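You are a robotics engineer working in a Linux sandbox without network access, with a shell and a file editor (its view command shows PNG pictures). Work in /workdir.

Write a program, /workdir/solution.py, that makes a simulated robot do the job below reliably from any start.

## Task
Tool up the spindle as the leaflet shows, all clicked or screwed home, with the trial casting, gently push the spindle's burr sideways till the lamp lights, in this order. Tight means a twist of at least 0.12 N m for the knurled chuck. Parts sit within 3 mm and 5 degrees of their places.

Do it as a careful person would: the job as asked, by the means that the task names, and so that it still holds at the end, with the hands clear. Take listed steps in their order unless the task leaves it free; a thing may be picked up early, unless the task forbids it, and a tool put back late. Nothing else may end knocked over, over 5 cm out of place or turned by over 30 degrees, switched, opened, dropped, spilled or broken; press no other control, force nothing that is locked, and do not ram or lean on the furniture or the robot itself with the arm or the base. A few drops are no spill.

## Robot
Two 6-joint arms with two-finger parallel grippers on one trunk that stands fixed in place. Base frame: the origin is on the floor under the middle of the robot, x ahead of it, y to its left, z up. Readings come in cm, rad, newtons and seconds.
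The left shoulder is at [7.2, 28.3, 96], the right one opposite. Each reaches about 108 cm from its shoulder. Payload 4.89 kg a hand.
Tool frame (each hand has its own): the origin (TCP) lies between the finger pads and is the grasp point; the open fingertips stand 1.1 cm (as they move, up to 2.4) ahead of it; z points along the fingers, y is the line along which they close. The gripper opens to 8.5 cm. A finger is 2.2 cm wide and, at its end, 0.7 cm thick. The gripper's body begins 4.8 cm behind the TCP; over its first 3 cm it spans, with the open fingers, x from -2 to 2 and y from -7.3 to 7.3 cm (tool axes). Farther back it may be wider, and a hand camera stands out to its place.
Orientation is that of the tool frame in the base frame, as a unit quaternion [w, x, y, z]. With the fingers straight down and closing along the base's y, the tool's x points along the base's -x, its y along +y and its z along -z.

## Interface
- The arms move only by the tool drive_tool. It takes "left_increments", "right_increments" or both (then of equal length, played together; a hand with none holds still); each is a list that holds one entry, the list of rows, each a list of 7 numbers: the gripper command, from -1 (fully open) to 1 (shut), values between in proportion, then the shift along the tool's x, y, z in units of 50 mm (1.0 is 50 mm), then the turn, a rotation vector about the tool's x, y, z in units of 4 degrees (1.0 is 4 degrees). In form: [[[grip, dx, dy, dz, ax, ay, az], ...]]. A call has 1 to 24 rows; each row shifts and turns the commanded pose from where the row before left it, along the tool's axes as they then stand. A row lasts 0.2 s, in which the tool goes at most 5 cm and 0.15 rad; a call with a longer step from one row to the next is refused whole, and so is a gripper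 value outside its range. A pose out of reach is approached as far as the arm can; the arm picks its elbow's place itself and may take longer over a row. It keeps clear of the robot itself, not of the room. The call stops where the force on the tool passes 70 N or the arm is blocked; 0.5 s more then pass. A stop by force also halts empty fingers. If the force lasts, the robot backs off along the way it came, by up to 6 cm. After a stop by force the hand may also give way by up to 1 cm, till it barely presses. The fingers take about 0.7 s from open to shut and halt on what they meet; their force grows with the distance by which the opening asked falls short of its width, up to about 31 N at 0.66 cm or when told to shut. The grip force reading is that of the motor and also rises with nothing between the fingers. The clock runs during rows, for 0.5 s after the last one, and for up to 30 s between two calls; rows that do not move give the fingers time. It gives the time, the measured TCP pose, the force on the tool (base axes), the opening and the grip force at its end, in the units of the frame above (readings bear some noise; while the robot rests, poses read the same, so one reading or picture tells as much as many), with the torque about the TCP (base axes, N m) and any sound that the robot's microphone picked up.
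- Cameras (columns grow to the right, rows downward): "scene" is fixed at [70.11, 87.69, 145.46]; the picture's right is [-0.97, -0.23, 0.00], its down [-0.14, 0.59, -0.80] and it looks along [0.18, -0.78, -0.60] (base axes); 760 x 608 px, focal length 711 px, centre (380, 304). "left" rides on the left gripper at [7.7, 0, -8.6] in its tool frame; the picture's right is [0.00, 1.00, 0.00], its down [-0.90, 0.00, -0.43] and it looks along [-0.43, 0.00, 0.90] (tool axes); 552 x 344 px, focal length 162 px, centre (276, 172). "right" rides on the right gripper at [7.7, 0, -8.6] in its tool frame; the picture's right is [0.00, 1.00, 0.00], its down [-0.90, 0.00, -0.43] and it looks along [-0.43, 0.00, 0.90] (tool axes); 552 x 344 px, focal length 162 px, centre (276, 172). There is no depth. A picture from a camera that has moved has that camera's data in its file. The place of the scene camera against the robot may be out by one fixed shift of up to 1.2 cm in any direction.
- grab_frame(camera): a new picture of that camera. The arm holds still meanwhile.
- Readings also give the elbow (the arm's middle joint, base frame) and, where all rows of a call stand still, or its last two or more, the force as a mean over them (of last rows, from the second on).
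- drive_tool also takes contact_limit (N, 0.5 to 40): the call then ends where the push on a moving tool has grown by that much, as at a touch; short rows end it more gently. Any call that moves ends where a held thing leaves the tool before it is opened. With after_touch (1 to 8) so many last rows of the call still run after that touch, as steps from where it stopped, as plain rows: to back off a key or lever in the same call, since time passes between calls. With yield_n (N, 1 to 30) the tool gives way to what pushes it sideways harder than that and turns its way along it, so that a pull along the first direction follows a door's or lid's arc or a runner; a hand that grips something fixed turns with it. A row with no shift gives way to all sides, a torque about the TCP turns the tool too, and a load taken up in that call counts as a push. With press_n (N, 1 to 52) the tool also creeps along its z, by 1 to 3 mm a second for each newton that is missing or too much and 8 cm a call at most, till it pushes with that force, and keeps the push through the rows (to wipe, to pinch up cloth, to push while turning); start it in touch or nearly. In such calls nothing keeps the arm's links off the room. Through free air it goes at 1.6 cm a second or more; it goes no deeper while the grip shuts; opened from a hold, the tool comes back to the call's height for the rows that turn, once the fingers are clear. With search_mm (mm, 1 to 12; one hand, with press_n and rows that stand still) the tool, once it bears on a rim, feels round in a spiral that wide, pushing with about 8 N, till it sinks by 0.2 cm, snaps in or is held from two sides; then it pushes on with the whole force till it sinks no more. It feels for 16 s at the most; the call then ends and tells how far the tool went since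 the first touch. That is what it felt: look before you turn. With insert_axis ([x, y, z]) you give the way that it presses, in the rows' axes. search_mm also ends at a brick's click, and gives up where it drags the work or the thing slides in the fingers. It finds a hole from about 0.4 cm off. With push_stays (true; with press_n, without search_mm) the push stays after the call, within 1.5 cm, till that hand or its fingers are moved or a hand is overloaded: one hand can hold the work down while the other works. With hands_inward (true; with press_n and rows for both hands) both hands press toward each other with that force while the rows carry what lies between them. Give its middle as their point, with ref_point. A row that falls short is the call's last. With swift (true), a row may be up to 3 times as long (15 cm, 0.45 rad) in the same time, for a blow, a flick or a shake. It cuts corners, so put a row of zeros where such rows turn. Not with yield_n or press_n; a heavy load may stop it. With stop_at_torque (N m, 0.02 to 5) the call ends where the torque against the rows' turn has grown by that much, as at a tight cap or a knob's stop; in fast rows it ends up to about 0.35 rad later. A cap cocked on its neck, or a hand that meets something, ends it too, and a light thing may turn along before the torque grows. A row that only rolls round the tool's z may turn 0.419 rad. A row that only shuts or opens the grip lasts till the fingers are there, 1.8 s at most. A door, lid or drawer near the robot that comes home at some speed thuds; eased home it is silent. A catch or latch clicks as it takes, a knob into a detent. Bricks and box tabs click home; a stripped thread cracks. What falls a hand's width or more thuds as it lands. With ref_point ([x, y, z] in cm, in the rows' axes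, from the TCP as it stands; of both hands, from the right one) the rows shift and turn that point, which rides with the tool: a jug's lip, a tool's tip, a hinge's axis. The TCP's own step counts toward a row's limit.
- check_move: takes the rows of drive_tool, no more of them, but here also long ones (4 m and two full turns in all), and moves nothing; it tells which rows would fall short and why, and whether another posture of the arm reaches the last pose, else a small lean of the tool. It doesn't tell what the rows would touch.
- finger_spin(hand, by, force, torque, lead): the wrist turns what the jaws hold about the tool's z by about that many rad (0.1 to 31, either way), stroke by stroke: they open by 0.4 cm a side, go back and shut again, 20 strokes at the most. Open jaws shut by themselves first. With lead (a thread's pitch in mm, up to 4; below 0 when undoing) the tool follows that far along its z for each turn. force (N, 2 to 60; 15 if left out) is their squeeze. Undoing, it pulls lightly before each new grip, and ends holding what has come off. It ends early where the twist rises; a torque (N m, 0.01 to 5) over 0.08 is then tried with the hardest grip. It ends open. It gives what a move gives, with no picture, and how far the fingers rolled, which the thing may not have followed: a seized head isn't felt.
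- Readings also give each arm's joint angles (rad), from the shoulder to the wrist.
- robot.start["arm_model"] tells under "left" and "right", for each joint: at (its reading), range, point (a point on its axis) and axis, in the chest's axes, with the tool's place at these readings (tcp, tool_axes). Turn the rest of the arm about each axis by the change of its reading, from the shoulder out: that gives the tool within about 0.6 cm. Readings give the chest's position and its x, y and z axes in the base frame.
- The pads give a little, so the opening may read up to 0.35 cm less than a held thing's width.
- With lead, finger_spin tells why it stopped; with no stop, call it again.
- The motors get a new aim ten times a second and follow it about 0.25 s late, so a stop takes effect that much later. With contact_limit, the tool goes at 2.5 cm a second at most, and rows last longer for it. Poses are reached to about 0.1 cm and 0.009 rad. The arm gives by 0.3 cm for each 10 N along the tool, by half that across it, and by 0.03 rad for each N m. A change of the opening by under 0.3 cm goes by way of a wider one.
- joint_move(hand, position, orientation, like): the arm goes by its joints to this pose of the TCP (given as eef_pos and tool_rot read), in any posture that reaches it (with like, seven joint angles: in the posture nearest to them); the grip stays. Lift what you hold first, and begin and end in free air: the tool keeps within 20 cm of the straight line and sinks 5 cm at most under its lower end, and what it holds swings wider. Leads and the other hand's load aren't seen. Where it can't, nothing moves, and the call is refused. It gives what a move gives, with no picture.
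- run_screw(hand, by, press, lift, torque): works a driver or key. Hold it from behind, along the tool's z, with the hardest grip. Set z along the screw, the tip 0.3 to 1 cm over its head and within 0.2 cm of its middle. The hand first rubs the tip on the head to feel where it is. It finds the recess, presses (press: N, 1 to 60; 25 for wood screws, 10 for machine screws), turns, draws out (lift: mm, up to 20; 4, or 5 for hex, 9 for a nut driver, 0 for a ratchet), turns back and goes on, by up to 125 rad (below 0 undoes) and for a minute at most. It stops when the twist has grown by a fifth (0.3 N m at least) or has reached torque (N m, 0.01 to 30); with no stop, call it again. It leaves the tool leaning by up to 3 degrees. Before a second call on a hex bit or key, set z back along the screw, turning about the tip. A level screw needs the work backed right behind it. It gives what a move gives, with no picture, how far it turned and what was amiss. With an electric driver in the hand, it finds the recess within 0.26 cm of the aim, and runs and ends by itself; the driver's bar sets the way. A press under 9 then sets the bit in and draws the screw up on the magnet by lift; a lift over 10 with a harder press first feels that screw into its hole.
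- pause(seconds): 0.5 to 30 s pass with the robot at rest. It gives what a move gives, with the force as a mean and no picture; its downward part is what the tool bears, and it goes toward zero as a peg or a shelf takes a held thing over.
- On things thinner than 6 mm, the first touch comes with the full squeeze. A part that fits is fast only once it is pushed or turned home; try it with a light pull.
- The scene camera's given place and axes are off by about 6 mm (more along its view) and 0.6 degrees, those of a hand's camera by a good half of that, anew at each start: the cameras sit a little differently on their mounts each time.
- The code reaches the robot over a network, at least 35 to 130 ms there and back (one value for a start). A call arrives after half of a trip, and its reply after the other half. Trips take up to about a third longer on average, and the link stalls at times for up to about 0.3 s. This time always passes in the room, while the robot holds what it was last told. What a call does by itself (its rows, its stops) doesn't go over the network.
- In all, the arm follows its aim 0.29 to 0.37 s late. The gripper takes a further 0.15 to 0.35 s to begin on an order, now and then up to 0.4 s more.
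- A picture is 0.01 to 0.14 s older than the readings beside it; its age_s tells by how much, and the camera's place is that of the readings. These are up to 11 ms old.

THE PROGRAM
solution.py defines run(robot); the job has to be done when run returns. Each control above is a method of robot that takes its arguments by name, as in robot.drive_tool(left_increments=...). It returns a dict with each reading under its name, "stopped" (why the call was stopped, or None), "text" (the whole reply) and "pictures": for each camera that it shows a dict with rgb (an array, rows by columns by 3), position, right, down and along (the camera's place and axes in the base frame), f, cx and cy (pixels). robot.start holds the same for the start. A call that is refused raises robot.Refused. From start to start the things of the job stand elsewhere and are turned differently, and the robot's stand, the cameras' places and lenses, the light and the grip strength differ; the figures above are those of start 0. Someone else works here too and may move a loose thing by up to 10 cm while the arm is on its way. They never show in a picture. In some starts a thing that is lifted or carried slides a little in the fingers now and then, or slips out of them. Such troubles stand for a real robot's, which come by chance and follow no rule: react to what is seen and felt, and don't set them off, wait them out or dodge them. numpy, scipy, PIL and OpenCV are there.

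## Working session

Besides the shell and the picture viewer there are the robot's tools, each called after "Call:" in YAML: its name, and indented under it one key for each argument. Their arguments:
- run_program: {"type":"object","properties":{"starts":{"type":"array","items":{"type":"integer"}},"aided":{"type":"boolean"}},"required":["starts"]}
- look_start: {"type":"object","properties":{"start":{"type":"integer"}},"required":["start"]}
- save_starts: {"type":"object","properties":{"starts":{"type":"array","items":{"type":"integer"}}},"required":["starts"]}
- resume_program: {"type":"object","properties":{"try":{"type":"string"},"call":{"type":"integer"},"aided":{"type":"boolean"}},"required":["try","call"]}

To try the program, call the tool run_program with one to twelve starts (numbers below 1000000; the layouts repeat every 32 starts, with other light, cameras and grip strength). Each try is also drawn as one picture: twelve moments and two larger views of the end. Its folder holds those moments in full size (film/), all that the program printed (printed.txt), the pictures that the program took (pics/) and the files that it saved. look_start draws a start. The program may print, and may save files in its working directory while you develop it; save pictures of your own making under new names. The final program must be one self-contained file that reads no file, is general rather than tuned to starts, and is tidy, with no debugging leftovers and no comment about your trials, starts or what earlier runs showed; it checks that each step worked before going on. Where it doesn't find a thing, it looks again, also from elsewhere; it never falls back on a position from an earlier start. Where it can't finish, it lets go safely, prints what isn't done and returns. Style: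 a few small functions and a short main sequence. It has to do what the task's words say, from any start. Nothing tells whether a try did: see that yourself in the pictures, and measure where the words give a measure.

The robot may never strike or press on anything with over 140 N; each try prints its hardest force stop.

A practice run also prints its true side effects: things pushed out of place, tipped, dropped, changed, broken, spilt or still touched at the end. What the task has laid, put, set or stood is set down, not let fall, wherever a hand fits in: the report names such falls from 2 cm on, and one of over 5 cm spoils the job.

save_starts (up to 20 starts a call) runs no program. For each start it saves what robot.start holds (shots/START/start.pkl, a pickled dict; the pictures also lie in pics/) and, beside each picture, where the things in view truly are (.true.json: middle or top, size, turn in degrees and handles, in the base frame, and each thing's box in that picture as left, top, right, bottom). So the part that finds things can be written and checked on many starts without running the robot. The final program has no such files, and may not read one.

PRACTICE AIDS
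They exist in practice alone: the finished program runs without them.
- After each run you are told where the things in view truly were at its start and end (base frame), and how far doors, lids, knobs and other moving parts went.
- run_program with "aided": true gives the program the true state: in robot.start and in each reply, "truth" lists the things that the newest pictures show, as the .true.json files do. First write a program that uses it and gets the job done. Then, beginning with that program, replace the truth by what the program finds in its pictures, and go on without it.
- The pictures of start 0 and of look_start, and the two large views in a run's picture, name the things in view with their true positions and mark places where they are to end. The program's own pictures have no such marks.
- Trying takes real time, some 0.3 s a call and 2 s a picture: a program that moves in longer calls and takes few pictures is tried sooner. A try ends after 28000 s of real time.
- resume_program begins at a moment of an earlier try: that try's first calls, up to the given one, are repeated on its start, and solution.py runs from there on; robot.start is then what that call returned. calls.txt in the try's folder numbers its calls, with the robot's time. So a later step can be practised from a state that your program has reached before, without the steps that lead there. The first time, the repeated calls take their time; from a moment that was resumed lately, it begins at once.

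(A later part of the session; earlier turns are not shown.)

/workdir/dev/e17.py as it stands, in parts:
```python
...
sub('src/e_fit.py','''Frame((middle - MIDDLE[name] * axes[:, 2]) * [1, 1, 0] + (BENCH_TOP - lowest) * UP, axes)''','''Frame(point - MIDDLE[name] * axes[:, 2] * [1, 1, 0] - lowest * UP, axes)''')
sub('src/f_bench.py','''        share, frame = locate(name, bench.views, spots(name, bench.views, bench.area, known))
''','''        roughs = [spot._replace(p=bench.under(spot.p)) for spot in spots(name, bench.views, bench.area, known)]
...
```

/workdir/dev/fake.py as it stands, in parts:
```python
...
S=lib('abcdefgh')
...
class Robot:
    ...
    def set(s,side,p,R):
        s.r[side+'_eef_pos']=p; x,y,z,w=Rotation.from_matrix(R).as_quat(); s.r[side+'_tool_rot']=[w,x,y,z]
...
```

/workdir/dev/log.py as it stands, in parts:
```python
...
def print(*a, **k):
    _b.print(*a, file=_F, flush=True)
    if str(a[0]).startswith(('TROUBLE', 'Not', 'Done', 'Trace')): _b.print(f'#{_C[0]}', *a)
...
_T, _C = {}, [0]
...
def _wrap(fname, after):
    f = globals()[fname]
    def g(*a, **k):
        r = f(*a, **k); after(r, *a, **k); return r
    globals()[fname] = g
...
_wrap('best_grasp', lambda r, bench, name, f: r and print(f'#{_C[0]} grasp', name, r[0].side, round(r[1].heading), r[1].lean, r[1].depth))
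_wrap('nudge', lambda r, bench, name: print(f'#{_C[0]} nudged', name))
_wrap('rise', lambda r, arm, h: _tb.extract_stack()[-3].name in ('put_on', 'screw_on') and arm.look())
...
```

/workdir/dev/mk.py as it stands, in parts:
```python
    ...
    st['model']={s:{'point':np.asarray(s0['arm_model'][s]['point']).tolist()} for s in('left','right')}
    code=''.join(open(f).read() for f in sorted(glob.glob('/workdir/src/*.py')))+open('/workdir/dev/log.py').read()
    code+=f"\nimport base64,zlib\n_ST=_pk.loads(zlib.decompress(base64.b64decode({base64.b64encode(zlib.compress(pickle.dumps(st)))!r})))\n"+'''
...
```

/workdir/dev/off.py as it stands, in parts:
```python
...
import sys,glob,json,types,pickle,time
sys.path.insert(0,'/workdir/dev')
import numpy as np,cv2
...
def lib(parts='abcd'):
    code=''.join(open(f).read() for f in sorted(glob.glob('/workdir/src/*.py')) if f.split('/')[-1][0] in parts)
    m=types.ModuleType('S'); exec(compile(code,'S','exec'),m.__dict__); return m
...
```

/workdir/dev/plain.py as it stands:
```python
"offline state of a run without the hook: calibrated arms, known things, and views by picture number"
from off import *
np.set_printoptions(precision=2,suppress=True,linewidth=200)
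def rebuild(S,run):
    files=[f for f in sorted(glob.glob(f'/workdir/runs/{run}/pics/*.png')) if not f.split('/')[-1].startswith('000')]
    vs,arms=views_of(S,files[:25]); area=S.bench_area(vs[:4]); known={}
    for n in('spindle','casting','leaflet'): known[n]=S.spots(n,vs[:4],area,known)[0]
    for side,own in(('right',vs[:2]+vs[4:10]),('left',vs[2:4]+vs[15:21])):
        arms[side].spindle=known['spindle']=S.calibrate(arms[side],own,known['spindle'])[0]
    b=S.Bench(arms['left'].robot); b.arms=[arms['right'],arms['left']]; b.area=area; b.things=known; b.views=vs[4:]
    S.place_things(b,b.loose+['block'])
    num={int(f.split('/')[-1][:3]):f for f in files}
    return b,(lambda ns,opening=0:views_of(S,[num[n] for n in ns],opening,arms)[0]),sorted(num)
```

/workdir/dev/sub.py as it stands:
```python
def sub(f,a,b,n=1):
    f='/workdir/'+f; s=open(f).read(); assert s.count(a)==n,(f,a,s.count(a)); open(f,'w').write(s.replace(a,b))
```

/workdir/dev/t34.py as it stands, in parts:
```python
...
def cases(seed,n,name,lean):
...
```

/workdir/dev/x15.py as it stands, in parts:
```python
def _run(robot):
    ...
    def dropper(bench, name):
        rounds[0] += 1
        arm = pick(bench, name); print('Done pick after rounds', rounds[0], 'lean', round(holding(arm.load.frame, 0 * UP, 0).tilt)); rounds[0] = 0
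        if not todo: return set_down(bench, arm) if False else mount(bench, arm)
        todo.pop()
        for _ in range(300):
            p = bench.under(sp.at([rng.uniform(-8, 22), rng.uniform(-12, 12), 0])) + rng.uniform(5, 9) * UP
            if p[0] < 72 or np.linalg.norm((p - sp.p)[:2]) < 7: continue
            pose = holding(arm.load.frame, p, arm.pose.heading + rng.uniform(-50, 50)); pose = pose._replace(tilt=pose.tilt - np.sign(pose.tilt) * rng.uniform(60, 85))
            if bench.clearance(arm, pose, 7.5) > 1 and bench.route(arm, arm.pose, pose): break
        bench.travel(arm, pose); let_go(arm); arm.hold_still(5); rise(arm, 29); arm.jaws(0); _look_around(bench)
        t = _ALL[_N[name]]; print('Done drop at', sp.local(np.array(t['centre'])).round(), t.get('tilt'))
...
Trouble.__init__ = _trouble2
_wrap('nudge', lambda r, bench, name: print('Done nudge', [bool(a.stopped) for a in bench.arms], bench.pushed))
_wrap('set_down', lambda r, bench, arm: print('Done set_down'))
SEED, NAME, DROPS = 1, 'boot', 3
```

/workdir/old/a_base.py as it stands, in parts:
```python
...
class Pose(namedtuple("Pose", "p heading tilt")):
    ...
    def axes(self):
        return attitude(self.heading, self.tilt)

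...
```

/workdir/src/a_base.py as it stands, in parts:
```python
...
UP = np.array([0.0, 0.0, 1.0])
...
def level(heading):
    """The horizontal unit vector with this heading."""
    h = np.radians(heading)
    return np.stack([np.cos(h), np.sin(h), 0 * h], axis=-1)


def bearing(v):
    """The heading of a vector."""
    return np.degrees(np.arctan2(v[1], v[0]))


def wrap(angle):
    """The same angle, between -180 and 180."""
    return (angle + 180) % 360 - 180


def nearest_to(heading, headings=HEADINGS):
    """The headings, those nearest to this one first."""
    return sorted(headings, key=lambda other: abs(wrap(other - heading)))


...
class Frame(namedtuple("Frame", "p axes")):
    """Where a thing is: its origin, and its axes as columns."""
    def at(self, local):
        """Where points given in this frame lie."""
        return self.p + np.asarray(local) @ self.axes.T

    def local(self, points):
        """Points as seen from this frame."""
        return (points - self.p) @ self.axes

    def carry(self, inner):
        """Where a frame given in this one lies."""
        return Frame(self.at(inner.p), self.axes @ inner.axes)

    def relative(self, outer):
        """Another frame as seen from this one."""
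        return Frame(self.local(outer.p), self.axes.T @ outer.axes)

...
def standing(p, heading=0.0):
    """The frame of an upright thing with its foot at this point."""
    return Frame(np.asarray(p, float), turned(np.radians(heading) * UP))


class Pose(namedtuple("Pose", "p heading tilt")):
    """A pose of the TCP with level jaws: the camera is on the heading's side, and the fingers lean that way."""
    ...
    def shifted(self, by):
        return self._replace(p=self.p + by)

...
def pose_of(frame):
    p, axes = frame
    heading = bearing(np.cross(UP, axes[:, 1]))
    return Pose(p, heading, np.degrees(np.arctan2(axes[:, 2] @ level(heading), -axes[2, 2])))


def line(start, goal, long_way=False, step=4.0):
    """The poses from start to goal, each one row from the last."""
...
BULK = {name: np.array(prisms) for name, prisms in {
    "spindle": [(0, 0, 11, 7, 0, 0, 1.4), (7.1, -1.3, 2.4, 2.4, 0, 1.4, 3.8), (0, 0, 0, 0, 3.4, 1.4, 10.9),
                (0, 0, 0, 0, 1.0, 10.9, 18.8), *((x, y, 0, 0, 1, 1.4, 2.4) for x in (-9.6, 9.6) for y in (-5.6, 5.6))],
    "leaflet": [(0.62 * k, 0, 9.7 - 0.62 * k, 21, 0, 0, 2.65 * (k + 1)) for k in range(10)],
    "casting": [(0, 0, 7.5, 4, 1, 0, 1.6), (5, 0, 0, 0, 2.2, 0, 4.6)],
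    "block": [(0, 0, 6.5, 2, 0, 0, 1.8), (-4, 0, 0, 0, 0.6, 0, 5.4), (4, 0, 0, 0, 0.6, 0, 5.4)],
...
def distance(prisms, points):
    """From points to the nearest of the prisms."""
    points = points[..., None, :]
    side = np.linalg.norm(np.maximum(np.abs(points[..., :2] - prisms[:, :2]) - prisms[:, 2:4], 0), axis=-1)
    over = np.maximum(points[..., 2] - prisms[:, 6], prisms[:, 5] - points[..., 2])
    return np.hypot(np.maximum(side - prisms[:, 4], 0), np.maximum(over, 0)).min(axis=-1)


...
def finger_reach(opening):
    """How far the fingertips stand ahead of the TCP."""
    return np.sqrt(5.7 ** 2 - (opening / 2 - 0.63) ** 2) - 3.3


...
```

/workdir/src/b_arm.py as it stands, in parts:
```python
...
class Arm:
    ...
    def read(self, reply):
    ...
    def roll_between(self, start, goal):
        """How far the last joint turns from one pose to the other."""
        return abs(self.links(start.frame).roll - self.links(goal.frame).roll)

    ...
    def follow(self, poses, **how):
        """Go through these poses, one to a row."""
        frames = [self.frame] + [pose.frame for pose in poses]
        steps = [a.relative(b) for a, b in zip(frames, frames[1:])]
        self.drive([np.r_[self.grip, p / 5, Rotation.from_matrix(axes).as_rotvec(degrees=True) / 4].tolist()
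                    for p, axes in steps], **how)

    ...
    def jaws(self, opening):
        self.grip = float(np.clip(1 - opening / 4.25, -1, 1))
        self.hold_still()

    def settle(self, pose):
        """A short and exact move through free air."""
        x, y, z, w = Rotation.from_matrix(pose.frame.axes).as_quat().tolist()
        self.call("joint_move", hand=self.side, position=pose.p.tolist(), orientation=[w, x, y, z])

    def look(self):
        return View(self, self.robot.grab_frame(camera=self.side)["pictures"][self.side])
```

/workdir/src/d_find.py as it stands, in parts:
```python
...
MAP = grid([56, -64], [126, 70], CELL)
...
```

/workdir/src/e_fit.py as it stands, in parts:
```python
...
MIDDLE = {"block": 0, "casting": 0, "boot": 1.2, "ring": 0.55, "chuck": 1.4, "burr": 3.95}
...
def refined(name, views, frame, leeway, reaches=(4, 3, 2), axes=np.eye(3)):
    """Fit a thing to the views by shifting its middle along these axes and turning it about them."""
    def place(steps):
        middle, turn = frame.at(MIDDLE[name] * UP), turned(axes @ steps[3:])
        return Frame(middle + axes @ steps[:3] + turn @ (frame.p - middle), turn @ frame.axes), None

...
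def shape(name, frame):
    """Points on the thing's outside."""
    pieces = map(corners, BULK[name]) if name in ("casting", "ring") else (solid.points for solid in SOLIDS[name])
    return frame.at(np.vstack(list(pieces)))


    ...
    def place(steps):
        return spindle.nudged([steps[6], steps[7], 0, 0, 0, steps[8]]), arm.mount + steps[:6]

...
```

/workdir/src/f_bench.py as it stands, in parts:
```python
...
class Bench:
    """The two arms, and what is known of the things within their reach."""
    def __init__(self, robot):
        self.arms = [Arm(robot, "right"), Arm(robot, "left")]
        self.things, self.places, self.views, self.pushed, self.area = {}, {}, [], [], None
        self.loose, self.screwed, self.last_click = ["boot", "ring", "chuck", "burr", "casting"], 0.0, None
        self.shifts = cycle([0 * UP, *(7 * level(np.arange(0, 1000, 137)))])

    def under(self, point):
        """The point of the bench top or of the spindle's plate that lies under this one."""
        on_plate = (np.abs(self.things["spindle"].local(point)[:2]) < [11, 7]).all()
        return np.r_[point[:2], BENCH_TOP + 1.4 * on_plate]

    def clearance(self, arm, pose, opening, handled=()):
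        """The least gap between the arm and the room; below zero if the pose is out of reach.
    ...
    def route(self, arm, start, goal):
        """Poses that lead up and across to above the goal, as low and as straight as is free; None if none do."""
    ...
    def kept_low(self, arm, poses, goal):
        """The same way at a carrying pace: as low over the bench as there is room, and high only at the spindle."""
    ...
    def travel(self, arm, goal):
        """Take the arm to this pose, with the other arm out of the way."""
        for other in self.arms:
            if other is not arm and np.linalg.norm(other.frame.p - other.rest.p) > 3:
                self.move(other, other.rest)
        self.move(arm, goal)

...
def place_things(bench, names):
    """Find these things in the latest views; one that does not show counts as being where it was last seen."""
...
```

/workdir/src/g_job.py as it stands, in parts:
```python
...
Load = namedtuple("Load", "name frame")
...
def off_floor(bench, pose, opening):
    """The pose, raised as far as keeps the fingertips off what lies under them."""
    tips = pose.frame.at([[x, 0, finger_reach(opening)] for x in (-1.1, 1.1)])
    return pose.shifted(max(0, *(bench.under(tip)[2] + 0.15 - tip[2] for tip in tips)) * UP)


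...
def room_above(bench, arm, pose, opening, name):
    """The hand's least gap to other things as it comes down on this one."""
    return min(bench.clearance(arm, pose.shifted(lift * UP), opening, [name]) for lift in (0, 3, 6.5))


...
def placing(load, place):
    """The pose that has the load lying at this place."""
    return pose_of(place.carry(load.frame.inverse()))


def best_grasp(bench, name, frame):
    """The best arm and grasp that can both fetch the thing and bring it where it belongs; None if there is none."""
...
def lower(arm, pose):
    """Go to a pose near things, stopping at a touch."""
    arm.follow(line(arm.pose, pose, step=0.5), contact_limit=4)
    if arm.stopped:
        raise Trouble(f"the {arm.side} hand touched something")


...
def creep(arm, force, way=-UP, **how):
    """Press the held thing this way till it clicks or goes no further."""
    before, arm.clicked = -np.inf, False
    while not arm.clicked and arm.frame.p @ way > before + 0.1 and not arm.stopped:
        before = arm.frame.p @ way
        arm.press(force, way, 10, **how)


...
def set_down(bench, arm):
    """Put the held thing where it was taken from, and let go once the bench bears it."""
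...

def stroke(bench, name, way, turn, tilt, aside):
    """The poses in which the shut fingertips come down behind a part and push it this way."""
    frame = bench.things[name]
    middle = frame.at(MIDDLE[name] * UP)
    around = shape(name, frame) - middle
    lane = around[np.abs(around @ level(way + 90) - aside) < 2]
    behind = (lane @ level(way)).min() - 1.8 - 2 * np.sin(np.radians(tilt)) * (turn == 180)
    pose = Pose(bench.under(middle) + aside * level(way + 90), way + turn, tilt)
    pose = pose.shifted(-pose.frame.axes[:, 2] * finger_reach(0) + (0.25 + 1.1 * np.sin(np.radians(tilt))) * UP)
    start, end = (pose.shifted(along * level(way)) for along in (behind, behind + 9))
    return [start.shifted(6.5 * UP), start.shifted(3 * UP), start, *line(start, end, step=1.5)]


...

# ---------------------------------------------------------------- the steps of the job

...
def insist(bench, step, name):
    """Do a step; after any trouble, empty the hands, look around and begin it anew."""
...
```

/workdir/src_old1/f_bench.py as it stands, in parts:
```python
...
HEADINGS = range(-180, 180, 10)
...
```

```bash
cd /workdir; cat > /tmp/p5.py <<'EOF'
import sys; sys.path.insert(0,'/workdir/dev')
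from sub import sub
s=open('/workdir/src/g_job.py').read()
a=s.index('def stroke'); b=s.index('# ---------------------------------------------------------------- the steps of the job')
new='''# ---------------------------------------------------------------- parts that lie badly

def pinch(bench, name, heading, tilt):
    """The pose in which the pads meet a part at its outermost points, its width there, and how askew that is."""
    points = shape(name, bench.things[name])
    across = points @ level(heading + 90)
    ends = np.array([points[side * across > (side * across).max() - 0.05].mean(axis=0) for side in (1, -1)])
    pose, width = Pose(ends.mean(axis=0), heading, tilt), np.ptp(across)
    skew, _, depth = np.abs(pose.frame.local(ends[0]))
    pose = pose.shifted(pose.frame.axes[:, 2] * (depth + 0.65 - finger_reach(width)))
    return off_floor(bench, pose, width), width, skew


def free_pinches(bench, name):
    """The arms, poses and openings for such a pinch that touch nothing else, the best of the untried ones first."""
    options, lie = [], bearing(bench.things[name].axes[:, 2])
    for turn, tilt, slack, arm in product(HEADINGS, (0, 20, 40, 55, -20, -35), (1.8, 1.0), bench.arms):
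        pose, width, skew = pinch(bench, name, lie + turn, tilt)
        if skew < 0.7 and (gap := room_above(bench, arm, pose, width + slack, name)) > 0:
            tried = sum(np.linalg.norm(pose.p - p) < 1.5 and abs(wrap(pose.heading - h)) < 25 for p, h, _ in bench.tried)
            strain = np.linalg.norm(pose.p - arm.base) / 100 + abs(tilt) / 100
            options.append((1 / min(gap + 0.2, 1.2) + 2 * skew - slack + 2 * tried + strain, arm, pose, width + slack))
    return [option[1:] for option in sorted(options, key=lambda option: option[0])]


def open_spot(bench, arm, name):
    """A point near the part that is clear of other things and of the bench's edge, and well within the arm's reach."""
    def merit(point):
        gap = min(distance(BULK[other], frame.local(point)) for other, frame in bench.things.items() if other != name)
        edge, reach = np.linalg.norm(MAP[~bench.area] - point, axis=1).min(), np.linalg.norm(point - arm.base)
        return min(gap, 7) + min(edge, 14) - max(reach - 82, 0) / 2 - np.linalg.norm(point - here) / 10

    here = bench.things[name].p
    return max((bench.under(here + far * level(way)) for far in (0, 6, 12, 18) for way in HEADINGS), key=merit)


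def better_place(bench, arm, load, pose, opening):
    """Where to lay a pinched part: in the open, off its head and, if may be, turned so that a hand can well take it."""
    def laid(heading, tilt):
        frame = Pose(spot, heading, tilt).frame.carry(load.frame)
        return Frame(frame.p + (spot[2] - shape(load.name, frame)[:, 2].min()) * UP, frame.axes)

    def free(place):
        return room_above(bench, arm, placing(load, place), opening, load.name) > 0.5

    spot = open_spot(bench, arm, load.name)
    tips = (60, -60) if bench.things[load.name].axes[2, 2] < -0.85 else (0,)
    fans = [[laid(heading + swing, pose.tilt + tip) for swing in (0, -15, 15)]
            for heading in nearest_to(pose.heading) for tip in tips]
    for count, fan in product((3, 1, 0), [fan for fan in fans if all(map(free, fan))]):
        if all(best_grasp(bench, load.name, place) for place in fan[:count]):
            return fan[0]
    return None


def rearrange(bench, name):
    """Pinch a part that no hand can take to the spindle as it lies, and give it a better place."""
    for arm, pose, opening in free_pinches(bench, name)[:60]:
        load = Load(name, pose.frame.relative(bench.things[name]))
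        if bench.route(arm, arm.pose, pose.shifted(6 * UP)) and (place := better_place(bench, arm, load, pose, opening)):
            bench.tried.append(pose)
            bench.travel(arm, pose.shifted(6 * UP))
            arm.jaws(opening)
            lower(arm, pose.shifted(0.4 * UP))
            arm.settle(pose)
            arm.jaws(0)
            arm.load, bench.places[name] = load, place
            del bench.things[name]
            arm.follow(line(arm.pose, arm.pose.shifted(4 * UP), step=2.1))
            set_down(bench, arm)
            return


'''
open('/workdir/src/g_job.py','w').write(s[:a]+new+s[b:])
sub('src/f_bench.py','self.pushed','self.tried')
EOF
python3 /tmp/p5.py; awk 'length>120{print FILENAME": "FNR": "length}' src/*.py
cat > dev/t35.py <<'EOF'
from t34 import *
class Hit(Exception): pass
name,lean=sys.argv[3],float(sys.argv[4]); t0=time.time(); res=[]
for start,b,f in cases(int(sys.argv[1]),int(sys.argv[2]),name,lean):
    if S.best_grasp(b,name,f): res.append('g'); continue
    t=time.time(); out=None
    for i,(arm,pose,op) in enumerate(S.free_pinches(b,name)[:60]):
        load=S.Load(name,pose.frame.relative(f))
        if b.route(arm,arm.pose,pose.shifted(6*S.UP)) and (place:=S.better_place(b,arm,load,pose,op)):
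            gap=S.room_above(b,arm,pose,op,name); skew=S.pinch(b,name,pose.heading,pose.tilt)[2]
            arm.frame=pose.shifted(4*S.UP).frame; arm.load=load; arm.opening=op-1.4; del b.things[name]
            goal=S.placing(load,place).shifted(5*S.UP); r=b.route(arm,arm.pose,goal); top=r and round(max(p.p[2] for p in b.kept_low(arm,r,goal))-74); arm.load=None
            b.things[name]=place; arm.frame=arm.rest.frame; arm.opening=0
            out=(i,arm.side[0],round(S.wrap(pose.heading-S.bearing(f.axes[:,2]))),pose.tilt,f'op {op:.1f} gap {gap:.2f} skew {skew:.1f} roll {arm.roll_between(pose,goal):.0f} top {top}',place.p.round().tolist(),bool(S.best_grasp(b,name,place))); break
    res.append('-' if not out else 'R' if out[-1] else 'r')
    print(start,b.things['spindle'].local(f.at(S.MIDDLE[name]*S.UP)).round(),out,round(time.time()-t,1),flush=True)
print(name,lean,{k:res.count(k) for k in set(res)},round(time.time()-t0))
EOF
cd dev; (python3 t35.py 1 40 boot 122; python3 t35.py 4 20 burr 83) > /tmp/a.txt 2>&1 & (python3 t35.py 2 30 chuck 98; python3 t35.py 4 10 boot 180; python3 t35.py 5 10 chuck 180) > /tmp/b.txt 2>&1; wait; cat /tmp/a.txt /tmp/b.txt
```

```text
src/g_job.py: 223: 121
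src/g_job.py: 263: 121
14 [ 3. 10.  2.] None 1.0
24 [22. 18.  2.] (2, 'r', -80, 20, 'op 6.7 gap 1.09 skew 0.1 roll 15 top 12', [78.0, -21.0, 77.0], True) 1.8
10 [3. 5. 4.] (0, 'l', -50, -20, 'op 6.9 gap 1.18 skew 0.1 roll 55 top 16', [73.0, -1.0, 77.0], True) 2.5
20 [14.  5.  2.] (0, 'r', 160, 20, 'op 7.1 gap 2.50 skew 0.0 roll 238 top 12', [82.0, -13.0, 77.0], True) 2.2
2 [18. 22.  2.] (0, 'r', -180, 40, 'op 6.9 gap 1.01 skew 0.0 roll 4 top 8', [86.0, -13.0, 77.0], True) 2.3
15 [10. 10.  2.] (0, 'r', 160, 0, 'op 7.1 gap 0.89 skew 0.1 roll 84 top 10', [75.0, -21.0, 77.0], True) 2.3
14 [5. 5. 4.] (0, 'r', 10, 0, 'op 7.1 gap 0.57 skew 0.2 roll 0 top 15', [72.0, -15.0, 77.0], True) 1.6
25 [17. 27.  2.] (0, 'r', -110, -20, 'op 6.8 gap 4.40 skew 0.0 roll 13 top 6', [83.0, -17.0, 77.0], True) 1.1
1 [14. -2.  2.] (0, 'r', -80, 0, 'op 6.7 gap 1.24 skew 0.2 roll 22 top 7', [72.0, -10.0, 77.0], True) 1.6
29 [12. 13.  2.] (0, 'r', 160, 0, 'op 7.1 gap 2.02 skew 0.0 roll 18 top 12', [79.0, -10.0, 77.0], True) 1.2
15 [-2.  6.  4.] (0, 'l', 90, -20, 'op 6.6 gap 0.60 skew 0.3 roll 87 top 15', [77.0, 17.0, 77.0], True) 1.7
8 [14. -4.  2.] (0, 'r', -90, 0, 'op 6.6 gap 0.79 skew 0.1 roll 12 top 8', [72.0, -22.0, 77.0], True) 1.5
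24 [20. 22.  2.] (0, 'r', 160, -20, 'op 7.1 gap 3.01 skew 0.0 roll 107 top 13', [79.0, -18.0, 77.0], True) 1.7
23 [-5.  6.  4.] (0, 'l', 180, 0, 'op 6.9 gap 1.21 skew 0.0 roll 297 top 16', [84.0, 30.0, 77.0], True) 2.5
22 [-5.  6.  4.] (0, 'l', 0, 0, 'op 6.9 gap 0.91 skew 0.0 roll 56 top 15', [82.0, 14.0, 77.0], True) 1.7
8 [10.  4.  4.] (0, 'r', -20, 0, 'op 7.1 gap 0.97 skew 0.0 roll 70 top 9', [74.0, -7.0, 77.0], True) 1.7
19 [10. 13.  2.] (0, 'l', -160, 0, 'op 7.1 gap 2.93 skew 0.0 roll 3 top 8', [73.0, -7.0, 77.0], True) 1.2
1 [14. -4.  2.] (0, 'r', -160, 0, 'op 7.1 gap 1.23 skew 0.0 roll 84 top 9', [73.0, -11.0, 77.0], True) 2.1
25 [-0. 14.  2.] (0, 'r', 20, 20, 'op 7.1 gap 2.45 skew 0.0 roll 91 top 10', [80.0, -18.0, 77.0], True) 1.9
7 [21.  6.  2.] (0, 'r', -180, 0, 'op 6.9 gap 0.95 skew 0.0 roll 4 top 9', [77.0, -17.0, 77.0], True) 1.3
boot 122.0 {'g': 20, 'R': 19, '-': 1} 37
26 [3. 7. 2.] (0, 'r', 70, 20, 'op 5.5 gap 0.18 skew 0.7 roll 7 top 15', [73.0, -13.0, 74.0], True) 1.1
31 [13.  4.  1.] (0, 'r', 100, 0, 'op 6.5 gap 0.88 skew 0.3 roll 3 top 6', [80.0, -11.0, 74.0], True) 0.9
26 [-4. -2.  2.] (0, 'l', -80, -35, 'op 6.5 gap 0.60 skew 0.1 roll 19 top 17', [76.0, 27.0, 74.0], True) 0.9
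burr 83.0 {'R': 3, 'g': 17} 4
26 [3. 4. 3.] None 1.0
6 [-2.  5.  3.] (0, 'l', -180, -20, 'op 4.2 gap 0.49 skew 0.0 roll 43 top 24', [88.0, 21.0, 75.0], True) 2.2
3 [24. 23.  1.] (0, 'r', 60, 20, 'op 5.6 gap 3.72 skew 0.1 roll 20 top 11', [84.0, -24.0, 75.0], True) 1.2
23 [15. 18.  1.] (0, 'r', -180, -20, 'op 4.2 gap 4.29 skew 0.0 roll 3 top 7', [74.0, -5.0, 75.0], True) 1.3
12 [9. 3. 3.] (0, 'r', 90, 0, 'op 5.2 gap 0.35 skew 0.0 roll 10 top 9', [79.0, -14.0, 75.0], True) 1.7
29 [1. 6. 3.] (1, 'l', -110, -20, 'op 5.5 gap 0.43 skew 0.3 roll 35 top 16', [83.0, 23.0, 75.0], True) 3.3
9 [16. 11.  1.] (0, 'l', -180, 0, 'op 4.2 gap 1.98 skew 0.0 roll 5 top 7', [73.0, -1.0, 75.0], True) 1.7
30 [4. 5. 3.] (0, 'r', -60, -20, 'op 5.6 gap 0.51 skew 0.1 roll 300 top 15', [80.0, -20.0, 75.0], True) 2.0
2 [13. -2.  1.] (0, 'r', 80, 55, 'op 5.3 gap 0.61 skew 0.0 roll 7 top 7', [72.0, -15.0, 75.0], True) 1.8
0 [-5. 19.  1.] None 6.2
chuck 98.0 {'R': 8, 'g': 20, '-': 2} 25
23 [15. -1.  2.] (0, 'r', -20, 0, 'op 6.9 gap 1.09 skew 0.1 roll 167 top 8', [73.0, -7.0, 77.0], True) 2.3
30 [19. 20.  2.] (0, 'r', 110, -20, 'op 6.9 gap 3.53 skew 0.1 roll 28 top 14', [79.0, -30.0, 77.0], True) 1.0
28 [15. 23.  2.] (0, 'r', -100, 40, 'op 6.9 gap 2.81 skew 0.0 roll 75 top 10', [85.0, -5.0, 77.0], True) 1.4
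13 [16. -8.  2.] (0, 'r', -140, 0, 'op 6.9 gap 1.16 skew 0.1 roll 22 top 8', [72.0, -19.0, 77.0], True) 1.4
16 [14. -2.  2.] (0, 'r', 60, 0, 'op 6.9 gap 1.40 skew 0.0 roll 54 top 9', [74.0, -21.0, 77.0], True) 2.4
15 [17.  9.  2.] (0, 'r', 0, 0, 'op 6.9 gap 2.93 skew 0.0 roll 14 top 8', [78.0, -20.0, 77.0], True) 1.1
0 [14. -6.  2.] (0, 'r', 60, 0, 'op 6.9 gap 1.54 skew 0.0 roll 81 top 9', [80.0, -22.0, 77.0], True) 1.4
15 [14.  0.  2.] (0, 'r', 150, 0, 'op 6.9 gap 1.28 skew 0.1 roll 95 top 8', [74.0, -21.0, 77.0], True) 1.5
2 [10. 20.  2.] (0, 'r', -30, -35, 'op 6.9 gap 2.88 skew 0.0 roll 60 top 8', [84.0, -16.0, 77.0], True) 0.8
26 [2. 9. 2.] None 12.2
boot 180.0 {'-': 1, 'R': 9} 30
21 [-1.  8.  2.] (0, 'l', -170, 20, 'op 4.2 gap 0.87 skew 0.0 roll 102 top 11', [89.0, 29.0, 76.0], True) 2.2
25 [ 9. 12.  2.] (0, 'r', 20, 0, 'op 4.2 gap 3.68 skew 0.0 roll 91 top 9', [79.0, -20.0, 76.0], True) 2.3
21 [17. -7.  2.] (0, 'l', -160, 0, 'op 4.2 gap 2.87 skew 0.0 roll 38 top 8', [75.0, -0.0, 76.0], True) 2.6
1 [12. -0.  2.] (0, 'r', 20, 20, 'op 4.2 gap 0.88 skew 0.0 roll 42 top 10', [75.0, -10.0, 76.0], True) 2.1
5 [-5. -1.  3.] (0, 'l', -110, -20, 'op 4.2 gap 1.09 skew 0.0 roll 42 top 20', [77.0, 35.0, 76.0], True) 2.0
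25 [-1. 13.  2.] (0, 'r', -40, 20, 'op 4.2 gap 1.49 skew 0.1 roll 256 top 22', [85.0, -18.0, 76.0], True) 3.0
30 [10. 11.  2.] (34, 'r', 60, -20, 'op 4.2 gap 2.13 skew 0.0 roll 132 top 8', [87.0, -17.0, 76.0], False) 16.9
7 [20.  3.  2.] (0, 'r', -40, 0, 'op 4.2 gap 1.75 skew 0.1 roll 84 top 8', [78.0, -9.0, 76.0], True) 3.0
19 [20. 19.  2.] (0, 'r', -60, -20, 'op 4.2 gap 3.03 skew 0.1 roll 59 top 9', [76.0, -7.0, 76.0], True) 1.9
23 [28.  7.  2.] (0, 'r', -150, 0, 'op 4.2 gap 1.59 skew 0.1 roll 45 top 8', [75.0, -14.0, 76.0], True) 1.3
chuck 180.0 {'r': 1, 'R': 9} 51
```

```bash
cd /workdir; cat > /tmp/p6.py <<'EOF'
import sys; sys.path.insert(0,'/workdir/dev')
from sub import sub
s=open('/workdir/src/g_job.py').read()
a=s.index('def free_pinches'); b=s.index('def open_spot')
new='''def free_pinches(bench, name):
    """The arms, poses and openings for such a pinch that touch nothing else, the best of the untried ones first."""
    options, axis = [], bench.things[name].axes[:, 2]
    for turn, tilt, slack, arm in product(HEADINGS, (0, 20, 40, 55, -20, -35), (1.8, 1.0), bench.arms):
        pose, width, skew = pinch(bench, name, bearing(axis) + turn, tilt)
        if skew < 0.7 and (gap := room_above(bench, arm, pose, width + slack, name)) > 0:
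            tried = sum(np.linalg.norm(pose.p - old.p) < 1.5 and abs(wrap(pose.heading - old.heading)) < 25
                        for old in bench.pinches)
            unsure = 1 / min(gap + 0.2, 1.2) + skew + abs(axis @ pose.frame.axes[:, 1]) - slack
            strain = np.linalg.norm(pose.p - arm.base) + abs(tilt)
            options.append((2 * tried + unsure + strain / 100, arm, pose, width + slack))
    return [option[1:] for option in sorted(options, key=lambda option: option[0])]


'''
open('/workdir/src/g_job.py','w').write(s[:a]+new+s[b:])
sub('src/f_bench.py','self.tried','self.pinches')
sub('src/g_job.py','''        if bench.route(arm, arm.pose, pose.shifted(6 * UP)) and (place := better_place(bench, arm, load, pose, opening)):
            bench.tried.append(pose)
''','''        place = better_place(bench, arm, load, pose, opening)
        if place and bench.route(arm, arm.pose, pose.shifted(6 * UP)):
            bench.pinches.append(pose)
''')
sub('dev/log.py',"_wrap('nudge', lambda r, bench, name: print(f'#{_C[0]} nudged', name))","_wrap('better_place', lambda r, bench, arm, load, pose, op: print(f'#{_C[0]} pinch', arm.side, round(wrap(pose.heading - bearing(bench.things[load.name].axes[:, 2]))), pose.tilt, round(op, 1), r and r.p))")
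sub('dev/x15.py',"_wrap('nudge', lambda r, bench, name: print('Done nudge', [bool(a.stopped) for a in bench.arms], bench.pushed))\n","")
sub('dev/x15.py',"[rng.uniform(-8, 22), rng.uniform(-12, 12), 0])) + rng.uniform(5, 9) * UP","[rng.uniform(-6, 13), rng.uniform(-7, 10), 0])) + rng.uniform(LOW, LOW + 1.5) * UP")
sub('dev/x15.py',"(p - sp.p)[:2]) < 7: continue","(p - sp.p)[:2]) < 5: continue")
sub('dev/x15.py',"bench.clearance(arm, pose, 7.5) > 1 and","bench.clearance(arm, pose, arm.opening + 1.8) > 0.4 and")
sub('dev/x15.py',"range(300)","range(3000)")
sub('dev/x15.py',"SEED, NAME, DROPS = 1, 'boot', 3","SEED, NAME, DROPS, LOW = 1, 'boot', 3, 3.3")
EOF
python3 /tmp/p6.py; awk 'length>120{print FILENAME": "FNR": "length}' src/*.py
cat > dev/x16.py <<'EOF'
def _run(robot):
    bench = Bench(robot); insist(bench, put_on, 'boot'); print('Done boot')
EOF
cat src/*.py dev/log.py dev/x16.py > solution.py
```

```text
(no output)
```

Call:
run_program:
  starts: [147,151]
  aided: true

```text
start 147: the program ran to its end; ended at 176 s after 90 calls; force stops 0; side effects: none; picture: runs/058_start147/film.png
truly, at the start (base frame, cm): rubber boot middle [78.4, -16.2, 75.6], turned 47.0 degrees; clamp ring middle [93.6, 1.9, 74.5], turned -20.0 degrees; knurled chuck middle [96.5, -6.3, 75.6], turned -96.0 degrees; round burr middle [76.7, -25.2, 76.4], turned 85.0 degrees; trial casting middle [76.0, 39.1, 76.3], turned 154.0 degrees; test spindle middle [75.0, 13.0, 79.4], turned -90.0 degrees; test spindle nose middle [75.0, 13.0, 88.5], turned to 0.0 degrees (shut -4.0, open 4.0); test spindle gimbal middle [75.0, 13.0, 84.6], turned to 0.0 degrees (shut -4.0, open 4.0)
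truly, at the end (base frame, cm): rubber boot middle [75.0, 13.0, 85.5], turned 47.0 degrees; clamp ring middle [93.6, 1.9, 74.5], turned -20.0 degrees; knurled chuck middle [96.5, -6.3, 75.6], turned -96.0 degrees; round burr middle [76.7, -25.2, 76.4], turned 85.0 degrees; trial casting middle [76.0, 39.1, 76.3], turned 154.0 degrees; test spindle middle [75.0, 13.0, 79.4], turned -90.0 degrees; test spindle nose middle [75.0, 13.0, 88.5], turned to 0.0 degrees (shut -4.0, open 4.0); test spindle gimbal middle [75.0, 13.0, 84.6], turned to 0.0 degrees (shut -4.0, open 4.0); tapered burr middle [86.5, -12.0, 76.9], turned -90.0 degrees; barrel burr middle [86.5, -20.0, 76.8], turned -90.0 degrees
truly, parts that move: test spindle nose turns from -4 (shut) to 4 (open) degrees: 0 at the start, 0 to 0 on the way, 0 at the end; test spindle gimbal turns from -4 (shut) to 4 (open) degrees: 0 at the start, 0 to 0 on the way, 0 at the end
#90 Done boot

start 151: the program ran to its end; ended at 179 s after 89 calls; force stops 0; side effects: none; picture: runs/058_start151/film.png
truly, at the start (base frame, cm): rubber boot middle [73.7, -12.1, 75.6], turned -35.0 degrees; clamp ring middle [88.7, 7.1, 74.5], turned 80.0 degrees; knurled chuck middle [89.5, -7.9, 75.6], turned 28.0 degrees; round burr middle [65.4, -9.0, 76.4], turned 140.0 degrees; trial casting middle [76.0, 37.7, 76.3], turned -129.0 degrees; test spindle middle [75.0, 13.0, 79.4], turned -90.0 degrees; test spindle nose middle [75.0, 13.0, 88.5], turned to 0.0 degrees (shut -4.0, open 4.0); test spindle gimbal middle [75.0, 13.0, 84.6], turned to 0.0 degrees (shut -4.0, open 4.0)
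truly, at the end (base frame, cm): rubber boot middle [75.0, 13.0, 85.5], turned -36.0 degrees; clamp ring middle [88.7, 7.1, 74.5], turned 80.0 degrees; knurled chuck middle [89.5, -7.9, 75.6], turned 28.0 degrees; round burr middle [65.4, -9.0, 76.4], turned 140.0 degrees; trial casting middle [76.0, 37.7, 76.3], turned -129.0 degrees; test spindle middle [75.0, 13.0, 79.4], turned -90.0 degrees; test spindle nose middle [75.0, 13.0, 88.5], turned to 0.0 degrees (shut -4.0, open 4.0); test spindle gimbal middle [75.0, 13.0, 84.6], turned to 0.0 degrees (shut -4.0, open 4.0); tapered burr middle [86.5, -12.0, 76.9], turned -90.0 degrees; leaflet middle [107.4, 30.9, 87.3], turned -85.0 degrees; barrel burr middle [86.5, -20.0, 76.8], turned -90.0 degrees
truly, parts that move: test spindle nose turns from -4 (shut) to 4 (open) degrees: 0 at the start, 0 to 0 on the way, 0 at the end; test spindle gimbal turns from -4 (shut) to 4 (open) degrees: 0 at the start, 0 to 0 on the way, 0 at the end
#89 Done boot
```

```bash
cd /workdir; cat dev/mk2.py; sed -n '70,84p' runs/057_start147/calls.txt; tail -22 runs/058_start151/log.txt | cut -c1-200
```

```text
"mk2.py RUN SCRIPT loose...: like mk.py, for runs without the hook"
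from plain import *
import base64,zlib,pickle
run,script=sys.argv[1:3]; loose=sys.argv[3:]
S=lib('abcdefg'); b,views,nums=rebuild(S,run)
ls=lambda f:[np.asarray(x).tolist() for x in f]
places={'casting':ls(b.things['casting'])}
for n in('boot','ring','chuck','burr'):
    if n not in loose: b.things[n]=S.standing(b.things['spindle'].at(S.SEAT[n]*S.UP))
st=dict(area=np.packbits(b.area).tobytes(),shape=b.area.shape,things={n:ls(f) for n,f in b.things.items()},loose=loose,places=places,
    arms={a.side:dict(mount=a.mount.tolist(),colour=a.bench_colour.tolist(),spindle=ls(a.spindle)) for a in b.arms})
s0=pickle.load(open('/workdir/shots/0/start.pkl','rb'))
st['model']={s:{'point':np.asarray(s0['arm_model'][s]['point']).tolist()} for s in('left','right')}
code=''.join(open(f).read() for f in sorted(glob.glob('/workdir/src/*.py')))+open('/workdir/dev/log.py').read()
code+=f"\nimport base64,zlib\n_ST=_pk.loads(zlib.decompress(base64.b64decode({base64.b64encode(zlib.compress(pickle.dumps(st)))!r})))\n"+'''
def _run(robot):
    robot.start.setdefault('arm_model',_ST['model']); b=Bench(robot); F=lambda f:Frame(np.array(f[0]),np.array(f[1]))
    b.area=np.unpackbits(np.frombuffer(_ST['area'],np.uint8))[:np.prod(_ST['shape'])].reshape(_ST['shape'])>0
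    b.things={n:F(f) for n,f in _ST['things'].items()}; b.loose=_ST['loose']; b.places={n:F(f) for n,f in _ST['places'].items()}
    for a in b.arms:
        q=_ST['arms'][a.side]; a.mount,a.bench_colour,a.spindle=np.array(q['mount']),np.array(q['colour']),F(q['spindle'])
    _S[0]=b.things['spindle'].p; go(b)
'''+open('/workdir/dev/'+script).read()
open('/workdir/solution.py','w').write(code); print({n:np.round(f[0],1) for n,f in st['things'].items()})
70 138.4 s grab_frame
71 139.3 s joint_move
72 141.3 s drive_tool
73 142.4 s drive_tool
74 142.4 s grab_frame
75 147.2 s drive_tool
76 148.1 s drive_tool
77 149.5 s drive_tool
78 151.2 s drive_tool
79 152.4 s drive_tool
80 153.2 s drive_tool
81 154.1 s drive_tool
82 154.9 s drive_tool
83 157.0 s drive_tool
84 157.1 s grab_frame
  #67 fit boot share 0.92 err [-0.06 -0.1   0.  ] tilt est 0.0 true 0
  #68 t139.5 r drive5 conta=4 p[ 73.32 -12.78  77.04] h70 t45 F[-0.2  0.3  1. ] w6.96  
  #69 fit boot share 0.90 err [-0.05 -0.09  0.  ] tilt est 0.0 true 0
  #72 t143.8 r drive2  p[ 73.42 -12.9   80.46] h70 t45 F[0.3 0.1 0.6] w5.05 foot [ -1.32 -25.09   4.09] 
  #73 look: held boot true-spindle [ -1.3 -25.1   5.7] tilt 0 in tool [ 0.06 -0.01  1.14]
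  #73 fit boot share 0.90 err [-0.03 -0.15 -0.01] tilt est 0.0 true 0
  #73 fit boot share 0.90 err [-0.04 -0.14  0.01] tilt est 1.2 true 0
  #74 t149.6 r drive24  p[74.11  5.1  99.24] h70 t45 F[ 1.2 -0.1 -0.5] w5.05 foot [-0.61 -7.1  22.87] 
  #75 t151.3 r drive5  p[ 74.57  12.4  100.25] h70 t45 F[0.1 0.5 0.1] w5.05 foot [-0.15  0.2  23.88] 
  #76 t153.1 r drive2 conta=8 p[74.69 12.18 98.44] h70 t45 F[0.2 0.4 0.3] w5.05 foot [-0.05 -0.01 22.07] 
  #77 look: held boot true-spindle [-0.1  0.  23.7] tilt 0 in tool [ 0.07 -0.08  1.12]
  #78 t154.2 r joint0  p[74.75 12.14 97.21] h70 t45 F[-0.2 -0.6  1. ] w5.05 foot [ 0.02 -0.05 20.84] 
  #79 t155.2 r joint0  p[74.76 12.15 96.78] h70 t45 F[-0.1  0.6 -0.6] w5.05 foot [ 0.03 -0.04 20.41] 
  #80 t157.9 r drive10 press=4 yield=1.5 p[74.73 12.16 95.09] h70 t45 F[ 0.   0.5 -0.2] w5.05 foot [-0.   -0.03 18.72] 
  #81 t160.7 r drive10 press=4 yield=1.5 p[74.77 12.17 93.41] h70 t45 F[ 0.1 -0.8  0.5] w5.05 foot [ 0.04 -0.02 17.04] 
  #82 t163.5 r drive10 press=4 yield=1.5 p[74.77 12.18 91.73] h70 t45 F[-0.8 -0.9  0. ] w5.05 foot [ 0.04 -0.01 15.36] 
  #83 t166.2 r drive10 press=4 yield=1.5 p[74.74 12.17 90.05] h70 t45 F[-0.1  0.2 -0.4] w5.05 foot [ 0.01 -0.02 13.68] 
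  #84 t169.0 r drive10 press=4 yield=1.5 p[74.78 12.19 88.33] h70 t45 F[ 0.3  0.3 -0.2] w5.05 foot [ 0.05 -0.   11.96] 
  #85 t171.8 r drive10 press=4 yield=1.5 p[74.76 12.18 86.79] h70 t45 F[-0.3  0.   0.6] w5.05 foot [ 0.03 -0.01 10.42] 
  #86 t174.6 r drive10 press=4 yield=1.5 p[74.72 12.24 86.3 ] h70 t45 F[-0.6  1.   4.9] w5.05 foot [-0.01  0.05  9.93] heard: snap
  #89 look: [('rubber boot', [75.0, 13.0, 85.5], 0), ('test spindle', [75.0, 13.0, 79.4], 0), ('test spindle nose', [75.0, 13.0, 88.5], None)] [0.0, 0.0]
Done boot
```

```bash
cd /workdir/dev; cat > t36.py <<'EOF'
from plain import *
S=lib('abcdefg'); b,views,nums=rebuild(S,'057_start151'); f=b.things['boot']; a=b.arms[0]; print(a.spindle.p,a.mount*[1,1,1,57,57,57])
for grp in (((82,84,86),(91,166)),((208,210,212),(216,)),((251,253,255),(259,))):
    for n in grp[0]:
        v=views([n],6.95)
        if n==251: b.views=views([227,229,231,233,235]); S.place_things(b,['boot']); f=b.things['boot']; v=views([n],6.95)
        sh,f=S.refined('boot',v,f,S.ON_BENCH,(6,3,2)); print(n,round(sh,2),f.p,v[0].tool.p)
    for n in grp[1]:
        v=views([n],5.05); fr=S.Frame(f.p+(v[0].tool.p[2]-76.38)*S.UP,f.axes); axes=S.standing(fr.p,S.pose_of(v[0].tool).heading).axes
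        for lee,re in(([0.1,0.1,0,0,0,0],(4,2,2)),([0.4,0.1,0.4,0.05,0.15,0.02],(10,6,3,2))):
            r=S.refined('boot',v,fr,np.array(lee),re,axes); print('  held',n,round(r.share,2),v[0].tool.local(r.frame.at(1.6*S.UP)),r.frame.axes[:,2],v[0].tool.p)
EOF
python3 t36.py
```

```text
[74.99 12.84 74.  ] [ 0.06  0.29 -0.24  0.01 -0.14  0.12]
82 0.91 [ 73.67 -12.2   74.  ] [ 73.57 -12.96  82.52]
84 0.92 [ 73.66 -12.18  74.  ] [ 73.43 -12.94  79.51]
86 0.9 [ 73.65 -12.21  74.  ] [ 73.41 -12.97  77.12]
  held 91 0.88 [ 0.1  -0.06  1.2 ] [0. 0. 1.] [ 73.48 -13.09  80.57]
  held 91 0.9 [ 0.05 -0.06  1.29] [-0.    0.04  1.  ] [ 73.48 -13.09  80.57]
  held 166 0.46 [ 0.09 -0.05  1.17] [0. 0. 1.] [ 73.24 -13.1   81.35]
  held 166 0.9 [-0.06 -0.06  1.32] [0.01 0.06 1.  ] [ 73.24 -13.1   81.35]
208 0.9 [ 73.64 -12.39  74.  ] [ 73.55 -13.28  82.42]
210 0.92 [ 73.64 -12.38  74.  ] [ 73.58 -13.22  79.46]
212 0.93 [ 73.66 -12.37  74.  ] [ 73.43 -12.98  77.18]
  held 216 0.76 [ 0.01 -0.07  1.11] [0. 0. 1.] [ 73.46 -13.19  80.43]
  held 216 0.9 [-0.08 -0.07  1.21] [-0.02  0.03  1.  ] [ 73.46 -13.19  80.43]
251 0.9 [73.63 -6.67 74.  ] [73.94 -7.51 82.52]
253 0.91 [73.65 -6.67 74.  ] [73.87 -7.35 79.34]
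255 0.93 [73.64 -6.66 74.  ] [73.81 -7.43 77.03]
  held 259 0.47 [ 0.03 -0.03  1.14] [0. 0. 1.] [73.85 -7.56 80.46]
  held 259 0.9 [-0.08 -0.02  1.27] [-0.01  0.04  1.  ] [73.85 -7.56 80.46]
```

```bash
cd /workdir/dev; cat > x17.py <<'EOF'
def go(b):
    arm=b.arms[0]; del b.things['boot']; mid=arm.frame.at([0.1,-0.06,1.2]); arm.load=Load('boot',arm.frame.relative(standing(mid-1.6*UP))); arm.look()
    for force in (4,7,10,14,20):
        if not arm.clicked: creep(arm,force,yield_n=1.5); arm.look()
    print('Done',arm.clicked,force)
EOF
python3 mk2.py 057_start151 x17.py boot ring chuck burr casting
```

```text
{'spindle': array([74.9, 13. , 74. ]), 'casting': array([76. , 37.7, 74. ]), 'leaflet': array([107.5,  31. ,  74. ]), 'boot': array([ 73.7, -12.2,  74. ]), 'block': array([ 86.5, -16.2,  74. ]), 'ring': array([88.7,  7. , 74. ]), 'chuck': array([89.5, -8. , 74. ]), 'burr': array([65.3, -9.1, 74. ])}
```

Call:
resume_program:
  try: "057_start151"
  call: 78
  aided: true

```text
start 151: the program ran to its end; ended at 195 s after 19 calls; force stops 0; side effects: ts boot is still touched; picture: runs/059_start151/film.png
truly, at the start (base frame, cm): rubber boot middle [73.7, -12.1, 75.6], turned -35.0 degrees; clamp ring middle [88.7, 7.1, 74.5], turned 80.0 degrees; knurled chuck middle [89.5, -7.9, 75.6], turned 28.0 degrees; round burr middle [65.4, -9.0, 76.4], turned 140.0 degrees; trial casting middle [76.0, 37.7, 76.3], turned -129.0 degrees; test spindle middle [75.0, 13.0, 79.4], turned -90.0 degrees; test spindle nose middle [75.0, 13.0, 88.5], turned to 0.0 degrees (shut -4.0, open 4.0); test spindle gimbal middle [75.0, 13.0, 84.6], turned to 0.0 degrees (shut -4.0, open 4.0)
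truly, at the end (base frame, cm): rubber boot middle [75.0, 13.0, 85.5], turned -35.0 degrees; clamp ring middle [88.7, 7.1, 74.5], turned 80.0 degrees; knurled chuck middle [89.5, -7.9, 75.6], turned 28.0 degrees; round burr middle [65.4, -9.0, 76.4], turned 140.0 degrees; trial casting middle [76.0, 37.7, 76.3], turned -129.0 degrees; test spindle middle [75.0, 13.0, 79.4], turned -90.0 degrees; test spindle gimbal middle [75.0, 13.0, 84.6], turned to 0.0 degrees (shut -4.0, open 4.0); test spindle nose middle [75.0, 13.0, 88.5], turned to 0.0 degrees (shut -4.0, open 4.0); tapered burr middle [86.5, -12.0, 76.9], turned -90.0 degrees; barrel burr middle [86.5, -20.0, 76.8], turned -90.0 degrees; leaflet middle [107.4, 30.9, 87.3], turned -85.0 degrees
truly, parts that move: test spindle nose turns from -4 (shut) to 4 (open) degrees: 0 at the start, 0 to 0 on the way, 0 at the end; test spindle gimbal turns from -4 (shut) to 4 (open) degrees: 0 at the start, 0 to 0 on the way, 0 at the end
#19 Done True 20
```

```bash
cd /workdir; cut -c1-200 runs/059_start151/log.txt
```

```text
  #1 look: held boot true-spindle [ 0.06 -0.09 21.9 ] tilt 5 in tool [ 0.05 -0.02  1.34]
  #2 t161.5 r drive10 press=4 yield=1.5 p[74.66 11.96 95.18] h70 t45 F[-0.7 -0.6 -0.1] w5.0 foot [-0.08  0.   18.8 ] 
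  #3 t164.3 r drive10 press=4 yield=1.5 p[74.66 11.98 93.5 ] h70 t45 F[-0.5  0.  -1.1] w5.0 foot [-0.08  0.02 17.12] 
  #4 t167.0 r drive10 press=4 yield=1.5 p[74.69 12.   91.81] h70 t45 F[0.2 0.  0.1] w5.0 foot [-0.05  0.04 15.43] 
  #5 t169.8 r drive10 press=4 yield=1.5 p[74.71 12.01 90.07] h70 t45 F[-0.3 -0.1  0.4] w5.0 foot [-0.03  0.05 13.69] 
  #6 t172.6 r drive10 press=4 yield=1.5 p[74.68 12.   88.45] h70 t45 F[ 0.6 -1.  -0.9] w5.0 foot [-0.06  0.04 12.07] 
  #7 t175.3 r drive10 press=4 yield=1.5 p[74.68 11.99 87.49] h70 t45 F[-0.9 -1.   3.1] w5.0 foot [-0.05  0.06 11.12] 
  #8 t178.1 r drive10 press=4 yield=1.5 p[74.71 12.11 87.34] h70 t45 F[1.5 1.9 3. ] w5.0 foot [-0.01  0.18 10.97] 
  #9 t180.9 r drive10 press=4 yield=1.5 p[74.73 12.19 86.53] h70 t45 F[-0.4 -0.4  1.3] w5.0 foot [-0.    0.24 10.15] 
  #10 t183.6 r drive10 press=4 yield=1.5 p[74.73 12.19 86.52] h70 t45 F[1.2 0.4 3.2] w5.0 foot [ 0.    0.24 10.14] 
  #11 look: held boot true-spindle [ 0.1  0.1 11.7] tilt 4 in tool [0.11 0.04 1.27]
  #12 t186.5 r drive10 press=7 yield=1.5 p[74.74 12.18 86.49] h70 t45 F[ 0.5 -0.6  7.6] w5.0 foot [ 0.02  0.25 10.12] 
  #13 look: held boot true-spindle [ 0.1  0.1 11.7] tilt 4 in tool [0.13 0.03 1.26]
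  #14 t189.4 r drive10 press=10 yield=1.5 p[74.74 12.15 86.47] h70 t46 F[0.9 2.4 9.4] w5.0 foot [ 0.02  0.24 10.11] 
  #15 look: held boot true-spindle [ 0.1  0.  11.6] tilt 3 in tool [0.02 0.05 1.27]
  #16 t192.3 r drive10 press=14 yield=1.5 p[74.74 12.14 86.44] h70 t46 F[ 0.6  2.  12.7] w5.0 foot [ 0.03  0.24 10.08] 
  #17 look: held boot true-spindle [ 0.1  0.  11.6] tilt 3 in tool [0.04 0.05 1.25]
  #18 t195.2 r drive10 press=20 yield=1.5 p[74.69 12.15 86.32] h70 t46 F[ 1.2  2.4 19.6] w5.0 foot [-0.02  0.25  9.96] heard: snap
  #19 look: held boot true-spindle [ 0.   0.  11.5] tilt 0 in tool [0.03 0.   1.22]
Done True 20
```

```bash
cd /workdir; cat src/*.py dev/log.py dev/x15.py > solution.py; cat >> solution.py <<'EOF'
ATTEMPTS = 7
def run(robot):
    try: _run(robot)
    except Trouble as e: print('Not done', e)
    except Exception: print(_tb.format_exc())
    _pk.dump(_LOOKS, open('looks.pkl', 'wb'))
EOF
tail -6 solution.py > dev/x15b.py
```

```text
(no output)
```

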